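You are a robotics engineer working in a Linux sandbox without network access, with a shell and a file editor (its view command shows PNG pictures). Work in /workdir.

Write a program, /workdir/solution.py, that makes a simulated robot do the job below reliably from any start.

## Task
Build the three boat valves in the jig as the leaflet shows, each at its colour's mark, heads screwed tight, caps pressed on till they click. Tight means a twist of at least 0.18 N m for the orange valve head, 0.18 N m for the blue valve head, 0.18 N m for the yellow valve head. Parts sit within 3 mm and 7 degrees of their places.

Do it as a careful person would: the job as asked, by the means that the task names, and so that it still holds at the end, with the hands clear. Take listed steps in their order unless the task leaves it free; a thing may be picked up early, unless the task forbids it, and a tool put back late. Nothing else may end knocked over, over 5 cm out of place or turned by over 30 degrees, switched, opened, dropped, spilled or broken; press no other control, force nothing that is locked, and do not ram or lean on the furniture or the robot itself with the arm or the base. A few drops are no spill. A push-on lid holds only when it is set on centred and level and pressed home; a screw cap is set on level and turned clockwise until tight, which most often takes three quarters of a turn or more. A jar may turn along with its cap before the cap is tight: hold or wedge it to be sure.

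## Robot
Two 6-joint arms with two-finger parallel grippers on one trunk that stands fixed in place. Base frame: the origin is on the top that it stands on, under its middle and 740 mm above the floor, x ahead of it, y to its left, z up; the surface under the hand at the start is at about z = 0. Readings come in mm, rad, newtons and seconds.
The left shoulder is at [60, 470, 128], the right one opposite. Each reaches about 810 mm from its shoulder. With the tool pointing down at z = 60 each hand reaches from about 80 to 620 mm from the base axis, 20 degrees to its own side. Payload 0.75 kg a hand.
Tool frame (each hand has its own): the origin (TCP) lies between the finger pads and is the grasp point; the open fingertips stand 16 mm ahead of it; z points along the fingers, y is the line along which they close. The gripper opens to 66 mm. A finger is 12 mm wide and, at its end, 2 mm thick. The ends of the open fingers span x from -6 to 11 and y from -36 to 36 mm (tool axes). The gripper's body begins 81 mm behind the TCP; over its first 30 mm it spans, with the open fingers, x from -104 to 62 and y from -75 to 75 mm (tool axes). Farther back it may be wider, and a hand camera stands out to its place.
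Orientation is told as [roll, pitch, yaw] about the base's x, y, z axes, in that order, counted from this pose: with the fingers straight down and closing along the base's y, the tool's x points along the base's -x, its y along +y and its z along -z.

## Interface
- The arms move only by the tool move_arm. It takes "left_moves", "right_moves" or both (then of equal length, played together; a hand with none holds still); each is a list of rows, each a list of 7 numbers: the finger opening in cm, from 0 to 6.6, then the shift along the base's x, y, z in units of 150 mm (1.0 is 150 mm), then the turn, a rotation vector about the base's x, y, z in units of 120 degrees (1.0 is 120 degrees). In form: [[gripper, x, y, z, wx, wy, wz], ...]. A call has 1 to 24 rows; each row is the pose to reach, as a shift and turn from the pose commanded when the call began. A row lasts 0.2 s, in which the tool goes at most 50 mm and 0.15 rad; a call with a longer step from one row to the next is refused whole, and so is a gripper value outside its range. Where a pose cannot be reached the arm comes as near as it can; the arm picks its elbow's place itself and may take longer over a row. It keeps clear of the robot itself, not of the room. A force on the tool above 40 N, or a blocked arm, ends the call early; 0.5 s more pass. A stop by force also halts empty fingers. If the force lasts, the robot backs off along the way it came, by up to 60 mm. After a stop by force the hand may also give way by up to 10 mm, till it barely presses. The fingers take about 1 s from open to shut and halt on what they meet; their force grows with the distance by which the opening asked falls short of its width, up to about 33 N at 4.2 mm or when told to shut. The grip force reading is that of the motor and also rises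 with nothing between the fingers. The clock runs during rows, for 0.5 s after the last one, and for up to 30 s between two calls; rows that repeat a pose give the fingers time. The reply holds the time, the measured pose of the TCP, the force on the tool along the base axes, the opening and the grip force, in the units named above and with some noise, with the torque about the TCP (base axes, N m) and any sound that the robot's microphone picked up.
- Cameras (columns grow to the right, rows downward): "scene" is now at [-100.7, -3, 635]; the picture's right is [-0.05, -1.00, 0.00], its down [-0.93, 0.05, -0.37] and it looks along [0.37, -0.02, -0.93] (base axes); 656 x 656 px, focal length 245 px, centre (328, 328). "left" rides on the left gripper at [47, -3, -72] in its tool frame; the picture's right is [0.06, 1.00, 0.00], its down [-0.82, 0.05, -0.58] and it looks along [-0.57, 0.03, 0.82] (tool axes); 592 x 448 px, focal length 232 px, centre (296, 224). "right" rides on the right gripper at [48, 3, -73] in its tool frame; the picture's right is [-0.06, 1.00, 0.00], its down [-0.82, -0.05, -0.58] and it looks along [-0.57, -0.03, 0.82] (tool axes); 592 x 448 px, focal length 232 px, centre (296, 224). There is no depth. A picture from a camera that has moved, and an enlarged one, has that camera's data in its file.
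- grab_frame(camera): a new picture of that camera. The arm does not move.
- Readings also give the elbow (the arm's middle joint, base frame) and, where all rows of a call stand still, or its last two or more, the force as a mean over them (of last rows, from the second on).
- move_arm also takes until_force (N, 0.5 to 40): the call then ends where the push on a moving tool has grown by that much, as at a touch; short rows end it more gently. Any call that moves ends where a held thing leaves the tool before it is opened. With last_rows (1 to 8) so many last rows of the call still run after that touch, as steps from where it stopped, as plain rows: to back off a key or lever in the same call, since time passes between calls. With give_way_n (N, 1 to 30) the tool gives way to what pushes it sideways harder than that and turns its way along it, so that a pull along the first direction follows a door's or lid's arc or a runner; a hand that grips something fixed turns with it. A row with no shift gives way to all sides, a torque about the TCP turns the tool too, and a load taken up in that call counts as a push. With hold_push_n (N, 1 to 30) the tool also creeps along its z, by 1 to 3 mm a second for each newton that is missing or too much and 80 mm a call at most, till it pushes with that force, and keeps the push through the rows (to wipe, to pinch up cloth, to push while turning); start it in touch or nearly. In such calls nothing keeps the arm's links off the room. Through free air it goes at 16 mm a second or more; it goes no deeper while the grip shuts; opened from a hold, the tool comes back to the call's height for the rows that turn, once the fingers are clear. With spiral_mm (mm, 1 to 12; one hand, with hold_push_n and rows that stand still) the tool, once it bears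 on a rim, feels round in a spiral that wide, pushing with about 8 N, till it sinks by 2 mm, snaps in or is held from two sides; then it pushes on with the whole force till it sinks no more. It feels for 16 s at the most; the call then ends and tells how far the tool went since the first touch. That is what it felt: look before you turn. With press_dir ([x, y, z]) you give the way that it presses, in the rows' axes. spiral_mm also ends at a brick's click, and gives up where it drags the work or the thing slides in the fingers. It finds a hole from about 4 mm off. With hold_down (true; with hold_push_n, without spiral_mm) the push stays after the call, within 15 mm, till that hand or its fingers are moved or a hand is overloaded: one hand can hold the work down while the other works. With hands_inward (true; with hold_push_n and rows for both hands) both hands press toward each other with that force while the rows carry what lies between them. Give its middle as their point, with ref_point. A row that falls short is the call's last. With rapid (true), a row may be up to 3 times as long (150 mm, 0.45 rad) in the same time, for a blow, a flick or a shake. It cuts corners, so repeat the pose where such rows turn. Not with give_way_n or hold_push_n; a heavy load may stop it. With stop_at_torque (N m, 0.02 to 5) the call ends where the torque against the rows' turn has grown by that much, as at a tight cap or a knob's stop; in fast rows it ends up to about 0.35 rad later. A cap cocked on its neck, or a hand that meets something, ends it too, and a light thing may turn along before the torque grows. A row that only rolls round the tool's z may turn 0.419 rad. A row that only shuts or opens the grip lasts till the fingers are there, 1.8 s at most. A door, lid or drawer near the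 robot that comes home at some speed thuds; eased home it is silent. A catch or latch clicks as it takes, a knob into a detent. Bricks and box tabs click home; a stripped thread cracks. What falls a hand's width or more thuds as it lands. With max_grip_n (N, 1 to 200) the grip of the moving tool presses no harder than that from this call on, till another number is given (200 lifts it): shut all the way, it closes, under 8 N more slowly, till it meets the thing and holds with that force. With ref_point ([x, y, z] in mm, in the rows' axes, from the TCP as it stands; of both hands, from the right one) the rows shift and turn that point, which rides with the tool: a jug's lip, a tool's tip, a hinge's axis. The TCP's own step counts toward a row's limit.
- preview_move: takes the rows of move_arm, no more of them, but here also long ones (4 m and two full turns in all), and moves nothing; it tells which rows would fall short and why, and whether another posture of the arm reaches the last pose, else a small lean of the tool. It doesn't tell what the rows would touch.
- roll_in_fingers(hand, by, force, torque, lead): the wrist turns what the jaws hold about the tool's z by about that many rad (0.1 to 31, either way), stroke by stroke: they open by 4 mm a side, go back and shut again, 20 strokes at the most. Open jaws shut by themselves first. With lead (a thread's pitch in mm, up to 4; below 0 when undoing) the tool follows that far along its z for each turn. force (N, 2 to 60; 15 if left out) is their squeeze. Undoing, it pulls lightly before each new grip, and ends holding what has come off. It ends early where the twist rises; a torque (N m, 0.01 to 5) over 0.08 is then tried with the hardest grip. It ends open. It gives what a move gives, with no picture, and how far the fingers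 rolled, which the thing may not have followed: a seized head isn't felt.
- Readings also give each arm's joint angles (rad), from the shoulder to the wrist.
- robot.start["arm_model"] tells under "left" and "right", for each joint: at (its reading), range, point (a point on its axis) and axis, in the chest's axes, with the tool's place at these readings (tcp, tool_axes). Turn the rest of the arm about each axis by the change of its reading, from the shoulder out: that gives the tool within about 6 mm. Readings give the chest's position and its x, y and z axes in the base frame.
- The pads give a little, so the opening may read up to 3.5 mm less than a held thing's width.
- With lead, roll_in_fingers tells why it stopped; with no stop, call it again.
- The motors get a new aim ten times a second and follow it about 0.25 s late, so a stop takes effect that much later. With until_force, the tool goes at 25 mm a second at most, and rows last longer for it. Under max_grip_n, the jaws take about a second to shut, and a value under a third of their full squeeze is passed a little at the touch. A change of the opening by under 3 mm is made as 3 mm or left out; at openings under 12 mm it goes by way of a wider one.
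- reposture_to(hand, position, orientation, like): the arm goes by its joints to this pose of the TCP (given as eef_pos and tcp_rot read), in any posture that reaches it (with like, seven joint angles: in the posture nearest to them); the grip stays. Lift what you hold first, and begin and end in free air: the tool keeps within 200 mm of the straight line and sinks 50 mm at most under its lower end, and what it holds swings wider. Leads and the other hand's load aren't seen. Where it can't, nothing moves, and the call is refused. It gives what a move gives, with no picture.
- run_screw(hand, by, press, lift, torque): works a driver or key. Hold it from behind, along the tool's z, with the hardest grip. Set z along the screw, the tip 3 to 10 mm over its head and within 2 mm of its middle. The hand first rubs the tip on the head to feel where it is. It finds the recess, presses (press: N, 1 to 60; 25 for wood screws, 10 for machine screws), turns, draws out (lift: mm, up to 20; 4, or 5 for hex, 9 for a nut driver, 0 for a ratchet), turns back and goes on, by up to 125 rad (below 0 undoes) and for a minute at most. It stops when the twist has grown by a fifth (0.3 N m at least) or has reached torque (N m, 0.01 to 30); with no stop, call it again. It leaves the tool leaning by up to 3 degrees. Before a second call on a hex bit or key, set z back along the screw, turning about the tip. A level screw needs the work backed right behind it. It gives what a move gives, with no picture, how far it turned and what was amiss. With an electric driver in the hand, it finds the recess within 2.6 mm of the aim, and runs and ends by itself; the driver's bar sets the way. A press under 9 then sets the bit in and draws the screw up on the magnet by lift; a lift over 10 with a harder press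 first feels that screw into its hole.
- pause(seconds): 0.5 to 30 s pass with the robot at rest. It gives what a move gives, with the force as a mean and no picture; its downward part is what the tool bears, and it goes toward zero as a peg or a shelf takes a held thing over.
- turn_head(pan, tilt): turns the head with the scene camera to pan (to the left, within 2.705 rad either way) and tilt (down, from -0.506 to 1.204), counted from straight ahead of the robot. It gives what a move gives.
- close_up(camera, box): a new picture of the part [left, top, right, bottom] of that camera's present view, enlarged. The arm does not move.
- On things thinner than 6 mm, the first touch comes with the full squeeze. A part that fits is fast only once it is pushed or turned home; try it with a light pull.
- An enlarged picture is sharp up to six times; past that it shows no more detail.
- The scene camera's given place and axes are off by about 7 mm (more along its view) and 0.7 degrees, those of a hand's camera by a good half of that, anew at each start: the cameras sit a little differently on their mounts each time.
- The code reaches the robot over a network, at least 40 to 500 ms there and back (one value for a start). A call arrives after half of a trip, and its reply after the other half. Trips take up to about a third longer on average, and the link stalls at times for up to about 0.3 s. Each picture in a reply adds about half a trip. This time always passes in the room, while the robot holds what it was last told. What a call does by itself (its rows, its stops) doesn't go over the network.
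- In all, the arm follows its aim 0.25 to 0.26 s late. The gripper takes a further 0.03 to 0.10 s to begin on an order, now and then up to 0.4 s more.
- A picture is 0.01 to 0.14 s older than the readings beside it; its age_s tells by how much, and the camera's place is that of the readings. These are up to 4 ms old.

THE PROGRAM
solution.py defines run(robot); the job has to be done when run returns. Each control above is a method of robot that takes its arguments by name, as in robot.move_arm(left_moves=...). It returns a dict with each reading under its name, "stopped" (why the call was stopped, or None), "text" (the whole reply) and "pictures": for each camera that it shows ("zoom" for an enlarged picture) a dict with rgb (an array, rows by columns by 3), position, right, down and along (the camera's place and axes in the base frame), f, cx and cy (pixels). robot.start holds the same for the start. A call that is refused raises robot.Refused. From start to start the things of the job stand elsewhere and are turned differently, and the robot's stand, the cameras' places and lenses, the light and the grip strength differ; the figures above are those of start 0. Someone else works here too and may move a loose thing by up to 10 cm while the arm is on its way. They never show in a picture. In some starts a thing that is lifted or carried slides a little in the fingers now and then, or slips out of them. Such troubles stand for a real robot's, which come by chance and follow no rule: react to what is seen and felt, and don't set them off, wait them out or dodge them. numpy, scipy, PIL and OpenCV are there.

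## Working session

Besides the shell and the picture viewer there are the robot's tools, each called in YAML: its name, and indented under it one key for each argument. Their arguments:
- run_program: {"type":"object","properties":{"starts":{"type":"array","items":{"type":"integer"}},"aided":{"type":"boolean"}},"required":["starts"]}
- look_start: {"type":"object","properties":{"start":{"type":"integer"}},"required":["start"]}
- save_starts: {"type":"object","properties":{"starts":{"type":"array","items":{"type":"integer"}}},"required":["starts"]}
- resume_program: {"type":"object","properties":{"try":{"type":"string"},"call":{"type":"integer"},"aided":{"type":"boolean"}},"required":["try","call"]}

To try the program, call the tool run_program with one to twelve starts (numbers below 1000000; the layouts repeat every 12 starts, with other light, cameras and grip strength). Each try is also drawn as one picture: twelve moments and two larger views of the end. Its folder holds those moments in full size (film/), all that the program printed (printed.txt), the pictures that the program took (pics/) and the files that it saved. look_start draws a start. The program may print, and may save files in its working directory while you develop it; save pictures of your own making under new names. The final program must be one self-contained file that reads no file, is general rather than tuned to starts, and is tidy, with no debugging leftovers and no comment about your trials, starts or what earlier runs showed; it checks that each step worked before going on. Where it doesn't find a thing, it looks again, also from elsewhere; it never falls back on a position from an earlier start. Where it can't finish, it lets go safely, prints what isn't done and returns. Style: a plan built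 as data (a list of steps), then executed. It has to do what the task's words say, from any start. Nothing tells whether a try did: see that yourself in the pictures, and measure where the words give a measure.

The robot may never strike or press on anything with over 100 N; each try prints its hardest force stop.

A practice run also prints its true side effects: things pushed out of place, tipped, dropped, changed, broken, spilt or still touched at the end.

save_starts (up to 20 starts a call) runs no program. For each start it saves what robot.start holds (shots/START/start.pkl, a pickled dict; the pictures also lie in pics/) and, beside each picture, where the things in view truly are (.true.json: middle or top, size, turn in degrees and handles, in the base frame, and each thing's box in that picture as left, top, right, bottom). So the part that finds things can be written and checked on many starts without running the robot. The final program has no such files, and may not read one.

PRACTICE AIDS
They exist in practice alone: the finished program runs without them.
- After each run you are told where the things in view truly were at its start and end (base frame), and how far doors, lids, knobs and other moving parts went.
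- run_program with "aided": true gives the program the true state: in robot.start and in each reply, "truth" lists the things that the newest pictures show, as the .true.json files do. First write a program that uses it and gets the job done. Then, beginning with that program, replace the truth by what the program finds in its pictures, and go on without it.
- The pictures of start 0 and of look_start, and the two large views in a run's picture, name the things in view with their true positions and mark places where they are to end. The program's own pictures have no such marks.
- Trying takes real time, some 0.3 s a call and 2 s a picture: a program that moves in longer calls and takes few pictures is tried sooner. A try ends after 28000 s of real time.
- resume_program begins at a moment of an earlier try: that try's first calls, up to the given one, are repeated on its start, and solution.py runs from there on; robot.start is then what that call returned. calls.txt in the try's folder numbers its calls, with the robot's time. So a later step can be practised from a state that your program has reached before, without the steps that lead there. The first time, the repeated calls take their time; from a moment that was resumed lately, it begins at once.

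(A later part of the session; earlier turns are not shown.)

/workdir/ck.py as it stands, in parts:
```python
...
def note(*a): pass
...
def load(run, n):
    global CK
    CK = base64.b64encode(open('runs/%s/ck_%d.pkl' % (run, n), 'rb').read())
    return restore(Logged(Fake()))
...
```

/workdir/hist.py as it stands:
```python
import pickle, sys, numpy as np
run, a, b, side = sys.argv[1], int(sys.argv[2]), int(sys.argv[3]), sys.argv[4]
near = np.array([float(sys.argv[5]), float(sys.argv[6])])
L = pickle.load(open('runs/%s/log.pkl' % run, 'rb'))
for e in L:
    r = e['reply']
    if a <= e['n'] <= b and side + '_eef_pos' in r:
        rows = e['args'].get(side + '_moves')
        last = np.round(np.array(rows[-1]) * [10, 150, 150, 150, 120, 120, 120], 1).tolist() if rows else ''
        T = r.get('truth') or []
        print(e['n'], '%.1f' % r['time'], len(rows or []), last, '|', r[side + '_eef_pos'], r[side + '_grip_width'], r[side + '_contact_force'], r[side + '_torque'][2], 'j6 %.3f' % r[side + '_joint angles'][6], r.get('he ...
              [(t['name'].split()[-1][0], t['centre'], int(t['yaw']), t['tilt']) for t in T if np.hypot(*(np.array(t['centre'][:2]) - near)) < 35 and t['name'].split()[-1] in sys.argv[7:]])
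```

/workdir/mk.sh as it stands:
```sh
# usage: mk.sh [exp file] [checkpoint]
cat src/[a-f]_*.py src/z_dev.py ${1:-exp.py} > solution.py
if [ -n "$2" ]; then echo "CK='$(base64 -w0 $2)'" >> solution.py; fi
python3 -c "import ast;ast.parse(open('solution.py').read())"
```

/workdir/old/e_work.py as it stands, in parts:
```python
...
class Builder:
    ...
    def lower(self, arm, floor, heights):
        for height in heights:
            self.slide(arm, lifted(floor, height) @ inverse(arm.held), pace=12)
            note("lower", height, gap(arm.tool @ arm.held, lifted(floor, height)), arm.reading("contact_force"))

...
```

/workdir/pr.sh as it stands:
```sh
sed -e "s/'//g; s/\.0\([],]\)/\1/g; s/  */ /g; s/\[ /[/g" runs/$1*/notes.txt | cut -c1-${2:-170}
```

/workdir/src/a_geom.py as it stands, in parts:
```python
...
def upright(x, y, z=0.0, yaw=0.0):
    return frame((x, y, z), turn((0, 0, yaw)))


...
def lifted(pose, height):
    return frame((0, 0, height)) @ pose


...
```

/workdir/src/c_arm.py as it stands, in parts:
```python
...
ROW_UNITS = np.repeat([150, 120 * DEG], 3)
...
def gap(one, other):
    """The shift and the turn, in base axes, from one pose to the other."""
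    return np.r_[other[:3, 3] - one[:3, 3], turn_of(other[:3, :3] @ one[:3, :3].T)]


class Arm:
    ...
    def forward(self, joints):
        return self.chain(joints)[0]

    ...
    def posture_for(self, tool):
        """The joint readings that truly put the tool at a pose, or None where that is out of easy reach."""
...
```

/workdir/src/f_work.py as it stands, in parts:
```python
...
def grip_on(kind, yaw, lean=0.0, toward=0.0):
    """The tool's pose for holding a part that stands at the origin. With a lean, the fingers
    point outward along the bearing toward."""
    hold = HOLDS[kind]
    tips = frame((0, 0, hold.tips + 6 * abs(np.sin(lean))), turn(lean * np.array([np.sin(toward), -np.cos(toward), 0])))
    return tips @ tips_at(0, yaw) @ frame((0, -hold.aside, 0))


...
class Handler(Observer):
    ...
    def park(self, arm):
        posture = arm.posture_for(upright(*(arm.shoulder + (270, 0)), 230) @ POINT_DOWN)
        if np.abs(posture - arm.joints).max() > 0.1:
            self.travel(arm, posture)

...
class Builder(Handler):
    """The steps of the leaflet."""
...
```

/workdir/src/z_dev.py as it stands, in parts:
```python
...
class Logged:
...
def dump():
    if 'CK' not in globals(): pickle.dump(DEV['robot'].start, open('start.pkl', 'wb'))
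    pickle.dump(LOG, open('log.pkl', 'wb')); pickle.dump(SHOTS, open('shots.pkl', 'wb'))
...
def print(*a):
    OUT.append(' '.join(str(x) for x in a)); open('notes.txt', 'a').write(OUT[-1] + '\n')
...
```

```bash
cd /workdir && python3 hist.py 026_start11 155 161 right 269 -96 base | sed -e "s/'//g; s/\.0\([],]\)/\1/g; s/, /,/g" | cut -d'|' -f2; python3 hist.py 026_start11 205 212 right 269 -96 base | sed -e "s/'//g; s/\.0\([],]\)/\1/g; s/, /,/g" | cut -d'|' -f2;  python3 hist.py 026_start7 122 127 right 270 -99 base | sed -e "s/'//g; s/\.0\([],]\)/\1/g; s/, /,/g" | cut -d'|' -f2; python3 - <<'EOF'
import pickle
L = pickle.load(open('runs/026_start4/log.pkl','rb'))
for n in (660, 662, 664, 700): print(n, L[n-1]['reply']['text'].split('head pan')[-1], L[n-1]['reply'].get('right_eef_pos'), L[n-1]['reply'].get('right_tcp_rot'), L[n-1]['reply'].get('right_joint angles'), [k for k in L[n-1]['reply'] if not k.startswith(('left','right'))])
EOF
for r in 4 5 6 7 8 9 10 11; do sh pr.sh 026_start$r 400 | grep "set .* base" | awk '{printf "%.1f ", $NF}'; sh pr.sh 026_start$r 400 | grep -B1 "set .* base" | grep press | awk '{printf "%s ", $NF}'; echo; done
```

```text
 [268,-95.8,60.4] 33.8 [0,0,2.1] 0.0 j6 -0.648  [(b,[269,-97,40],90,0)]
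 [267.9,-95.9,58.7] 33.8 [-0.2,0.7,1.4] 0.04 j6 -0.648  [(b,[269,-97,38],90,0)]
 [267.5,-96.5,57.6] 33.8 [-1.4,-1.9,2.1] -0.01 j6 -0.654  [(b,[269,-98,37],90,1)]
 [267.9,-95.3,56.8] 33.8 [-0.9,1.2,5.7] -0.02 j6 -0.656  [(b,[269,-97,36],90,2)]
 [267.9,-95.2,56.5] 33.8 [-0.1,1.8,6.4] 0.01 j6 -0.656  [(b,[269,-97,36],90,3)]
 [267.8,-95.5,55.7] 33.8 [1.3,1.4,8.7] -0.06 j6 -0.649  [(b,[269,-98,35],89,4)]
 [267.9,-95.5,55.7] 33.8 [0.3,-1.5,4.3] 0.01 j6 -0.648  [(b,[269,-98,35],89,4)]
 [267.5,-97.4,60.4] 33.8 [0.2,1.2,0.3] 0.0 j6 -0.712  [(b,[269,-97,40],90,0)]
 [268.4,-98.1,58.2] 33.8 [-0.4,-0.3,3.3] 0.0 j6 -0.707  [(b,[270,-98,37],90,0)]
 [268.4,-98.1,58.1] 33.8 [-0.7,-0.5,4.5] 0.04 j6 -0.709  [(b,[270,-98,37],90,0)]
 [268.4,-98,58] 33.8 [0.5,-0.2,4.7] 0.07 j6 -0.716  [(b,[270,-98,37],91,1)]
 [268.2,-98.3,57.2] 33.8 [1,1.9,7.1] 0.06 j6 -0.716  [(b,[269,-98,36],91,1)]
 [268.5,-97,55.5] 33.8 [2.2,4.6,8.1] 0.02 j6 -0.716  [(b,[270,-98,35],90,5)]
 [268.4,-96.9,54.5] 33.8 [0.1,-1,9.2] 0.05 j6 -0.714  [(b,[269,-98,34],89,8)]
 [268.3,-97.3,54.6] 33.8 [1.1,0.9,4.4] 0.06 j6 -0.710  [(b,[269,-98,34],89,8)]
 [272.6,-96.3,62.5] 33.7 [0.9,-0.7,0.4] -0.02 j6 0.054  [(b,[270,-99,40],90,0)]
 [272.9,-95.1,61.5] 33.7 [0.3,1.1,0.8] 0.01 j6 0.051  [(b,[270,-98,39],90,0)]
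 [271.6,-95.6,58.8] 33.7 [-1.9,-2.2,-0.8] -0.01 j6 0.052  [(b,[269,-99,36],90,0)]
 [273.3,-96.4,57.6] 33.7 [-0.8,-1.3,8] -0.05 j6 0.052  [(b,[271,-99,35],90,0)]
 [273.2,-96.4,57.4] 33.7 [-1.1,0.3,10] -0.01 j6 0.056  [(b,[271,-99,35],90,0)]
 [273.2,-96.5,57.4] 33.7 [-0.5,-1.2,5.3] -0.03 j6 0.056  [(b,[271,-99,35],90,0)]
660 , tilt: [0.0, 1.052] [78.5, -22.0, 76.2] [-0.026, -0.602, 1.597] [1.524, 0.117, 0.0, 2.091, 0.044, 0.333, -0.103] ['stopped', 'text', 'time', 'chest position', 'chest axes', 'head pan, tilt', 'truth']
662 , tilt: [0.0, 1.052] [78.8, -18.6, 63.1] [-0.026, -0.608, 1.595] [1.524, 0.152, 0.0, 2.098, 0.051, 0.284, -0.108] ['stopped', 'text', 'time', 'chest position', 'chest axes', 'head pan, tilt', 'truth']
664 , tilt: [0.0, 1.052] [79.0, -19.0, 62.0] [-0.028, -0.606, 1.592] [1.524, 0.154, 0.0, 2.098, 0.042, 0.284, -0.099] ['stopped', 'text', 'time', 'chest position', 'chest axes', 'head pan, tilt', 'truth']
700 , tilt: [0.0, 1.052] [82.5, -14.4, 52.9] [-0.028, -0.606, 1.578] [1.52, 0.187, 0.0, 2.089, 0.019, 0.26, -0.066] ['stopped', 'text', 'time', 'chest position', 'chest axes', 'head pan, tilt', 'truth']
0.2 0.5 0.2/0/9/0.3 0.5/1/10/0.4 
0.3 0.5 0.5 0.3/3/5/1.4 0.5/2/9/0.6 0.5/6/8/0.4 
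0.3 0.4 -0.6 0.3/4/9/0.2 0.4/0/4/0.8 -0.6/0/-0/0.5 
1.0 5.3 0.3 -0.3 1.0/5/5/0.4 5.3/4/8/0.9 0.3/0/9/0.3 -0.3/0/-3/0.2 
0.4 0.5 1.6 0.4/7/8/0.1 0.5/1/7/0.5 1.6/8/7/1.8 
0.7 0.8 0.5 0.7/5/2/0.3 0.8/5/8/0.8 0.5/6/10/0.6 
0.0 0.3 1.4 0.0/0/-2/0.4 0.3/0/0/0.5 1.4/6/9/0.6 
0.2 0.7 5.4 3.9 1.1 0.2/0/6/0.3 0.7/5/4/0.6 5.4/6/7/0.3 3.9/9/8/0.7 1.1/7/7/1.2 
```

```bash
cd /workdir && for r in 5 10 11; do echo "--- $r"; sh pr.sh 026_start$r 170 | grep -v "#.* jig\|jig off\|base off\|TEXT\|STOPPED" | grep -B4 -A6 "left the tool;\|has slid\|missed" | grep -v "survey\|tips\|gripped" ; done | cut -c1-170
```

```text
--- 5
[291] travel left 17 3
[294] #67 held black seal sup 0.67 n 87 [266.54 97.11 60.35] yaw -15.6 tilt 0.2 TRUE [270, 96, 63] yaw 125.0 tilt 0 err [-3.45 1.12 1.35]
[294] held change [0.18 -0.42 1.45 0.24 0.01 -0. ] 5.3
orange seal: the black seal has slid in the fingers
[296] travel left 15 1
[305] press 10.4/0/-1/2.2 8.5/0/-1/0.4 5.5/0/-1/0.7 4.9/2/4/1.2 4.5/4/5/1.2 4.5/6/8/1.2
[308] travel left 20 1
[313] travel left 30 1
[316] #68 0.72 black seal sup 0.98 n 90 [120.72 34.4 -0.98] yaw -0.0 tilt 1.9 TRUE [124, 33, 4] yaw 171.0 tilt 0 err [-3.15 1.39 -0.98]
--
[485] travel left 17 3
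[488] #92 held black seal sup 0.72 n 88 [264.59 3.07 60.31] yaw -45.3 tilt 0.8 TRUE [269, 3, 63] yaw -79.0 tilt 0 err [-4.36 0.06 1.31]
[488] held change [0.16 -0.51 1.64 0.28 -0.04 -0. ] 5.3
blue seal: the black seal has slid in the fingers
[490] travel left 19 3
[496] press 7.2/0/-2/2.6 5.4/0/0/1.3 5.5/3/6/0.9
[499] travel left 24 1
[504] travel left 28 1
[507] #93 0.71 black seal sup 1.00 n 92 [119.88 36.03 -1.16] yaw -0.0 tilt 1.6 TRUE [123, 34, 4] yaw -34.0 tilt 0 err [-3.01 2.02 -1.16]
--
[954] travel right 17 3
[957] #165 held yellow head sup 0.62 n 163 [263.41 -94.03 61.12] yaw -0.8 tilt 0.1 TRUE [269, -96, 74] yaw -80.0 tilt 1 err [-5.57 1.95 1.12]
[957] held change [0.4 -0.01 1.83 -0.09 -0.11 -0. ] 48.0
yellow head: the yellow head has slid in the fingers
[959] travel right 15 1
[968] press 13.3/0/0/0.3 11.3/0/1/1.7 9.0/0/0/0.9 6.6/0/2/0.6 6.4/2/4/0.4 6.2/4/8/0.9
[971] travel right 18 1
[976] travel right 35 1
[979] #166 0.89 yellow head sup 0.85 n 127 [119.21 -22.36 1.38] yaw -0.0 tilt 0.4 TRUE [126, -24, 14] yaw -64.0 tilt 0 err [-6.78 1.54 1.38]
--
[1089] #189 held orange cap sup 0.99 n 80 [366.24 -311.09 -1.11] yaw -0.1 tilt 0.2 TRUE [369, -313, 8] yaw -34.0 tilt 0 err [-2.73 1.92 -1.11]
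[1089] held change [-0.2 -0.34 1.29 -0. 0.18 -0. ] 38.3
[1091] travel right 19 3
orange cap: the right hand was stopped: stopped in row 3 (right hand): the held thing left the tool; the commanded pose is now the measured one
[1096] travel right 41 1
[1101] travel left 33 1
[1104] #190 0.94 orange cap sup 0.93 n 57 [125.57 4.19 -0.71] yaw 0.0 tilt 0.6 TRUE [129, 2, 8] yaw 13.0 tilt 0 err [-3.43 2.28 -0.71]
[1106] #191 0.94 orange cap sup 0.97 n 74 [125.66 4.19 -0.49] yaw -0.0 tilt 0.5 TRUE [129, 2, 8] yaw 13.0 tilt 0 err [-3.36 2.25 -0.49]
[1112] press 4.4/0/-0/1.7 2.9/0/-1/0.6 2.6/0/-0/0.5 1.0/0/-0/0.5 -0.0/0/0/0.7
--
[1207] #202 0.95 blue cap sup 0.93 n 58 [107.61 -24.44 -0.67] yaw 150.3 tilt 0.2 TRUE [111, -26, 8] yaw 16.0 tilt 0 err [-3.39 1.59 -0.67]
[1209] #203 0.93 blue cap sup 0.96 n 76 [107.66 -24.45 -0.87] yaw 150.3 tilt 0.2 TRUE [111, -26, 8] yaw 16.0 tilt 0 err [-3.35 1.57 -0.87]
[1216] press 3.7/0/-1/1.5 3.6/0/-1/0.6 3.4/0/-2/0.9 2.5/0/-1/0.9 1.2/0/-0/0.4 -1.3/0/-1/1.0
blue cap: the fingers missed the blue cap
[1219] travel left 21 1
[1224] travel left 29 1
[1227] #204 0.93 blue cap sup 0.93 n 57 [108.23 -24.5 -0.65] yaw -0.0 tilt 0.5 TRUE [112, -26, 8] yaw 16.0 tilt 0 err [-3.83 1.51 -0.65]
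[1229] #205 0.94 blue cap sup 0.93 n 76 [108.16 -24.25 -0.58] yaw -0.0 tilt 0.4 TRUE [112, -26, 8] yaw 16.0 tilt 0 err [-3.89 1.79 -0.58]
[1234] press 5.9/0/0/0.3 2.9/0/-1/1.6 0.6/0/-0/1.5 0.3/0/0/1.6
--- 10
[199] #42 held white poppet sup 0.87 n 39 [256.53 400.92 -0.21] yaw -0.0 tilt 0.2 TRUE [260, 397, 13] yaw 146.0 tilt 0 err [-3.5 3.93 -0.21]
[199] held change [0.04 -0.03 0.06 -0.05 -0.1 0. ] 10.8
[200] travel left 27 1
orange poppet: the left hand was stopped: stopped in row 5 (left hand): the held thing left the tool; the commanded pose is now the measured one
[203] travel left 106 1
[207] travel left 50 1
[209] #43 0.94 white poppet sup 0.91 n 43 [279.93 363.86 0.46] yaw -0.0 tilt 0.5 TRUE [283, 360, 13] yaw 140.0 tilt 0 err [-3.11 3.96 0.46]
[211] #44 0.96 white poppet sup 0.89 n 55 [279.99 363.92 0.41] yaw -0.0 tilt 0.9 TRUE [283, 360, 13] yaw 140.0 tilt 0 err [-3.2 3.98 0.41]
[216] press 4.7/0/1/0.2 2.7/0/-1/0.6 1.3/0/1/0.0 0.1/0/0/0.3
--- 11
[488] #94 held black seal sup 0.83 n 90 [446.4 359.3 -1.08] yaw 0.1 tilt 0.4 TRUE [441, 363, 4] yaw 103.0 tilt 0 err [5.42 -3.68 -1.08]
[488] held change [0.84 -0.54 0.96 0.32 0.33 0. ] 5.3
[489] travel left 17 3
blue seal: the left hand was stopped: stopped in row 8 (left hand): the held thing left the tool; the commanded pose is now the measured one
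[492] travel left 78 1
[496] travel left 36 1
[498] #95 0.60 black seal sup 0.97 n 89 [442.74 278.79 -1.62] yaw -0.0 tilt 2.1 TRUE [439, 283, 4] yaw 91.0 tilt 0 err [3.88 -4.22 -1.62]
[500] #96 0.60 black seal sup 0.95 n 103 [442.7 278.65 -1.04] yaw -0.0 tilt 2.2 TRUE [439, 283, 4] yaw 91.0 tilt 0 err [3.85 -4.36 -1.04]
[504] press 2.9/0/-2/1.1 1.3/0/-0/0.3 0.2/0/0/1.9
--
[725] #124 held orange head sup 0.82 n 171 [365.73 -102.63 -0.26] yaw 0.0 tilt 0.1 TRUE [367, -103, 14] yaw -158.0 tilt 0 err [-1.23 0.38 -0.26]
[725] held change [-0.68 -0.29 0.51 -0.03 0.07 0. ] 48.3
[727] travel right 19 3
orange head: the right hand was stopped: stopped in row 3 (right hand): the held thing left the tool; the commanded pose is now the measured one
[731] travel right 49 1
[736] travel left 35 1
[739] #125 0.91 orange head sup 0.83 n 133 [128.38 3.51 2.5 ] yaw -0.0 tilt 0.3 TRUE [129, 4, 14] yaw -90.0 tilt 0 err [-0.54 -0.5 2.5 ]
[741] #126 0.89 orange head sup 0.79 n 153 [128.36 3.26 2.55] yaw -0.0 tilt 0.5 TRUE [129, 4, 14] yaw -90.0 tilt 0 err [-0.53 -0.75 2.55]
[744] press 1.8/0/-2/1.0 -0.2/0/-1/1.3
```

```bash
cd /workdir && cat > exp.py <<'EOF'
def run(robot):
    import builtins
    robot = Logged(robot)
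    try:
        B = DEV['B'] = Builder(robot); arm = B.arms[1]
        for a in B.arms: B.park(a)
        def pv(goal):
            rows = []
            for h in (100, 0):
                p = arm.posture_for(lifted(goal, h))
                if p is None: return None
                rows.append([5.0, *(gap(arm.forward(arm.aim), arm.forward(p)) / ROW_UNITS)])
            return robot.preview_move(right_moves=np.array(rows).tolist())
        r = pv(upright(84, -9) @ grip_on('cap', np.pi / 2, 0.6, np.pi / 2)); builtins.print(r and {k: v for k, v in r.items() if k != 'truth'})
        r = pv(upright(84, -9) @ grip_on('cap', np.pi / 2)); builtins.print(r and {k: v for k, v in r.items() if k != 'truth'})
        for place in ((84, -9), (60, -40), (110, 0), (193, -502), (190, -384), (160, -400), (0, -100)):
            toward = np.arctan2(*(np.array(place) - arm.shoulder)[::-1]); out = ''
            for lean in (0, 0.3, 0.6, -0.3):
                for yaw in (np.arange(-2, 3) * 1.2 if lean == 0 else (0, 2.8)):
                    g = upright(*place) @ grip_on('cap', toward + yaw, lean, toward)
                    r = pv(g); out += ' %s' % ('-' if r is None else 'X' if 'short' in r['text'] and 'no row' not in r['text'].lower() else 'o')
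                    if r is not None: note(place, lean, yaw, r['text'][:230])
                out += ' |'
            builtins.print(place, out)
    except Exception: builtins.print(traceback.format_exc())
    dump()
EOF
sh mk.sh exp.py
```

```text
(no output)
```

run_program:
  starts: [4]
  aided: true

```text
start 4: the program ran to its end; ended at 32 s after 64 calls; force stops 0; side effects: none; picture: runs/027_start4/film.png
truly, at the start (base frame, mm): orange valve base middle [442.0, 187.0, 17.0], turned -1.0 degrees; white poppet middle [110.0, 292.0, 13.0], turned 70.0 degrees; black seal middle [174.0, 85.0, 4.0], turned 11.0 degrees; blue valve base middle [358.0, -36.0, 17.0], turned 179.0 degrees; white poppet middle [278.0, 323.0, 13.0], turned 178.0 degrees; black seal middle [447.0, 286.0, 4.0], turned -169.0 degrees; yellow valve base middle [200.0, 486.0, 17.0], turned -115.0 degrees; white poppet middle [440.0, 83.0, 13.0], turned 108.0 degrees; black seal middle [559.0, 421.0, 4.0], turned -139.0 degrees; orange valve head middle [380.0, -122.0, 14.0], turned -73.0 degrees; orange dust cap middle [322.0, -267.0, 8.0], turned 89.0 degrees; blue valve head middle [90.0, -72.0, 14.0], turned 66.0 degrees; blue dust cap middle [482.0, -223.0, 8.0], turned 145.0 degrees; yellow valve head middle [187.0, -21.0, 14.0], turned -11.0 degrees; yellow dust cap middle [200.0, -188.0, 8.0], turned -134.0 degrees; leaflet middle [605.0, 52.0, 133.0], turned -88.0 degrees
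truly, at the end (base frame, mm): orange valve base middle [442.0, 187.0, 17.0], turned -1.0 degrees; white poppet middle [110.0, 292.0, 13.0], turned 70.0 degrees; black seal middle [174.0, 85.0, 4.0], turned 11.0 degrees; blue valve base middle [358.0, -36.0, 17.0], turned 179.0 degrees; white poppet middle [278.0, 323.0, 13.0], turned 178.0 degrees; black seal middle [447.0, 286.0, 4.0], turned -169.0 degrees; yellow valve base middle [200.0, 486.0, 17.0], turned -115.0 degrees; white poppet middle [440.0, 83.0, 13.0], turned 108.0 degrees; black seal middle [559.0, 421.0, 4.0], turned -139.0 degrees; orange valve head middle [380.0, -122.0, 14.0], turned -73.0 degrees; orange dust cap middle [322.0, -267.0, 8.0], turned 89.0 degrees; blue valve head middle [90.0, -72.0, 14.0], turned 66.0 degrees; blue dust cap middle [482.0, -223.0, 8.0], turned 145.0 degrees; yellow valve head middle [187.0, -21.0, 14.0], turned -11.0 degrees; yellow dust cap middle [200.0, -188.0, 8.0], turned -134.0 degrees
None
{'stopped': None, 'text': "right hand would fall short: row 2 (row 2: the arm would meet the robot's body; short by 40.0 mm and 0.0 rad; no clear posture reaches the last pose from here)", 'right hand would fall short': "row 2 (row 2: the arm would meet the robot's body; short by 40.0 mm and 0.0 rad; no clear posture reaches the last pose from here)", 'pictures': {}}
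(84, -9)  X o X X X | X X | - - | X X |
(60, -40)  o X X X X | X X | - - | X X |
(110, 0)  o o o o X | o X | - - | o X |
(193, -502)  X X X X X | X X | - - | o o |
(190, -384)  X X o X X | X X | - - | o X |
(160, -400)  X X X X X | - - | - - | o X |
(0, -100)  o X X X X | o X | - - | X X |
```

```bash
cd /workdir && ls && wc -l src/*.py && cat mk.sh && cat exp_full.py && cat src/a_geom.py
```

```text
an1.py
an10.py
an11.py
an12.py
an13.py
an2.py
an3.py
an4.py
an5.py
an6.py
an7.py
an8.py
an9.py
ck.py
crop.py
devlib.py
ed.py
ev.sh
exp.py
exp_full.py
hist.py
jigposes.pkl
kin.py
lagz.py
mk.sh
mont.py
off.py
old
pics
pr.sh
replay.py
runs
sag.py
sag2.py
sh.py
shots
solution.py
src
start0
t1.py
t2.py
t3.py
t_col.py
t_creep.py
t_rect.py
t_seal.py
t_tips.py
t_top.py
t_vis.py
  166 src/a_geom.py
  363 src/b_vision.py
  225 src/c_arm.py
  144 src/d_room.py
  173 src/e_look.py
  472 src/f_work.py
  101 src/z_dev.py
 1644 total
# usage: mk.sh [exp file] [checkpoint]
cat src/[a-f]_*.py src/z_dev.py ${1:-exp.py} > solution.py
if [ -n "$2" ]; then echo "CK='$(base64 -w0 $2)'" >> solution.py; fi
python3 -c "import ast;ast.parse(open('solution.py').read())"
def run(robot):
    import builtins
    robot = Logged(robot); t0 = time.time(); failed = set()
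    try:
        if 'CK' in globals(): B = restore(robot)
        else: B = DEV['B'] = Builder(robot); B.prepare(); show_state(B)
        for step in PLAN:
            built = B.room.built[step.colour]
            if step.colour in failed or any(p.kind == step.kind and (p.seated or p is not built[-1]) for p in built): continue
            note('=====', step.kind, step.colour)
            if not B.carry_out(step): failed.add(step.colour); print('FAILED', step.kind, step.colour); B.clear_hands()
        B.clear_hands()
    except Exception: print(traceback.format_exc())
    dump()
    builtins.print('\n'.join([l for l in OUT if not l.startswith(('[', 'left', 'right', 'scene', 'leaflet', 'loose'))][-12:]), 'calls %d real %.0f' % (DEV['n'], time.time() - t0))
"""Builds three boat valves in their jig: bases, poppets, seals, heads, caps.

Lengths are in mm, angles in rad, forces in N. A pose is a 4x4 matrix in the base frame.
A part's own frame has its origin under its middle and z along its axis.
"""
from collections import namedtuple

import cv2
import numpy as np
from scipy.optimize import least_squares
from scipy.spatial.transform import Rotation

DEG = np.pi / 180


class Trouble(Exception):
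    """A step did not work; it may be tried again."""


class Stopped(Trouble):
    """The robot ended a move early."""


# ------------------------------------------------------------------ poses

def turn(vector):
    return cv2.Rodrigues(np.array(vector, float))[0]


def turn_of(matrix):
    return Rotation.from_matrix(matrix).as_rotvec()


def frame(place=(0, 0, 0), axes=None):
    pose = np.eye(4)
    pose[:3, 3] = place
    if axes is not None:
        pose[:3, :3] = axes
    return pose


def upright(x, y, z=0.0, yaw=0.0):
    return frame((x, y, z), turn((0, 0, yaw)))


def nudge(change):
    """The pose made of a shift and a rotation vector."""
    return frame(change[:3], turn(change[3:]))


def change_of(pose):
    return np.r_[pose[:3, 3], turn_of(pose[:3, :3])]


def inverse(pose):
    return frame(-pose[:3, :3].T @ pose[:3, 3], pose[:3, :3].T)


def carry(pose, points):
    return np.asarray(points, float) @ pose[:3, :3].T + pose[:3, 3]


def lifted(pose, height):
    return frame((0, 0, height)) @ pose


def on_table(pose):
    return upright(*pose[:2, 3], 0, yaw_of(pose))


def yaw_of(pose):
    return np.arctan2(-pose[0, 1], pose[1, 1])


def tilt_of(pose):
    return np.arccos(np.clip(pose[2, 2], -1, 1))


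def wrap(angle, period=2 * np.pi):
    return (angle + period / 2) % period - period / 2


def apart(one, other):
    """Level distance between two poses."""
    return float(np.linalg.norm(one[:2, 3] - other[:2, 3]))


POINT_DOWN = frame(axes=np.diag([-1.0, 1.0, -1.0]))


# ------------------------------------------------------------------ shapes of the parts and the jig

def circle(radius, z, flat=np.inf):
    angle = np.linspace(0, 2 * np.pi, 72, endpoint=False)
    return np.c_[np.clip(radius * np.cos(angle), -flat, flat), radius * np.sin(angle), np.full(72, float(z))]


def circles(*profile):
    return [circle(*ring) for ring in profile]


def rectangle(x, y, half_x, half_y, z):
    corners = np.array([(1, -1), (1, 1), (-1, 1), (-1, -1), (1, -1)]) * (half_x, half_y) + (x, y)
    sides = [np.linspace(a, b, 18, endpoint=False) for a, b in zip(corners, corners[1:])]
    return np.c_[np.vstack(sides), np.full(72, float(z))]


# A convex piece of a thing, given by loops of points. Its holes are seen where all their loops
# overlap, its creases on the side that faces the camera. Pieces are listed from the bottom up.
Piece = namedtuple("Piece", "loops holes creases", defaults=((), ()))

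SHAPES = {
    "base": [Piece(circles((33, 0, 27), (33, 5, 27))),
             Piece(circles((22, 6.5), (22, 18)), creases=circles((22, 18))),
             Piece(circles((17.4, 26), (17.4, 32.9), (16.3, 34)), holes=[circles((14.3, 34), (13, 32.6))])],
    "poppet": [Piece(circles((12, 0), (12, 3.4))),
               Piece(circles((6, 4.3), (6, 24.5), (4.5, 26)))],
    "seal": [Piece(circles((23.5, 0), (23.5, 6.5), (22.3, 8)),
                   holes=[circles((19.7, 8), (18.5, 6.8), (18.5, 1), (19.6, 0))])],
    "head": [Piece(circles((24, 0), (24, 14.6), (22.8, 16))),
             Piece(circles((12.6, 16), (12.6, 26.5), (11.3, 28)), holes=[circles((8, 28))])],
    "cap": [Piece(circles((17.5, 0), (17.5, 14.4), (16.1, 16)), creases=circles((17.5, 14.4)))],
}
RADIUS = {kind: max(np.hypot(*loop[:, :2].T).max() for piece in shape for loop in piece.loops)
          for kind, shape in SHAPES.items()}
HEIGHT = {kind: shape[-1].loops[-1][0, 2] for kind, shape in SHAPES.items()}
NECK_TOP = HEIGHT["base"]

# Heights of a part's underside over the pocket's floor: where it first meets the jig or the valve,
# where it rests when it is set on, and where it ends.
ENTRY = {"base": 7.0, "poppet": 34.0, "seal": 34.0, "head": 34.0, "cap": 54.0}
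REST = {"base": 0.0, "poppet": 20.0, "seal": 32.0, "head": 32.0, "cap": 43.0}
SEAT = {"base": 0.0, "poppet": 20.0, "seal": 18.0, "head": 26.0, "cap": 42.0}

COLOURS = ("orange", "blue", "yellow")
JIG_HALF = np.array([53.0, 147.0])
JIG_FLOOR, JIG_TOP, JIG_BEVEL = 13.0, 20.0, 1.8
POCKET_PITCH, POCKET_HALF = 95.0, np.array([33.5, 27.5])
MARK_X, MARK_HALF = -43.3, (6.5, 25.0)
PLUMB_HEIGHTS = (JIG_FLOOR, JIG_TOP - JIG_BEVEL)


def jig_pieces(pocket_of):
    """The jig's frame with its pockets, and the coloured marks, as (piece, colour) pairs."""
    pockets = [[rectangle(0, y, *POCKET_HALF, z) for z in PLUMB_HEIGHTS]
               + [rectangle(0, y, *(POCKET_HALF + JIG_BEVEL), JIG_TOP)] for y in pocket_of.values()]
    block = [rectangle(0, 0, *JIG_HALF, z) for z in PLUMB_HEIGHTS]
    block.append(rectangle(0, 0, *(JIG_HALF - JIG_BEVEL), JIG_TOP))
    marks = [(Piece([rectangle(MARK_X, y, *MARK_HALF, JIG_TOP)]), colour) for colour, y in pocket_of.items()]
    return [(Piece(block, holes=pockets), "dark")] + marks


def part_pieces(kind, colour, pose=np.eye(4)):
    """A part at a pose, as (piece, colour) pairs."""
    def moved(loops):
        return [carry(pose, loop) for loop in loops]
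    return [(Piece(moved(piece.loops), [moved(hole) for hole in piece.holes], moved(piece.creases)), colour)
            for piece in SHAPES[kind]]


# One finger in the tool frame, y counted from its inner face: the two corners of its tip,
# and the ways that its edges run back from them.
TIP_FRONT, TIP_BACK = np.array([7.8, 0.0, 16.7]), np.array([-1.6, -0.2, 16.3])
TIP_THICK = np.array([0.0, 2.35, 0.0])
EDGE_FRONT, EDGE_BACK = np.array([0.21, 0.408, -1.0]), np.array([-0.373, 0.106, -1.0])
TIP_AHEAD = 16.5
```

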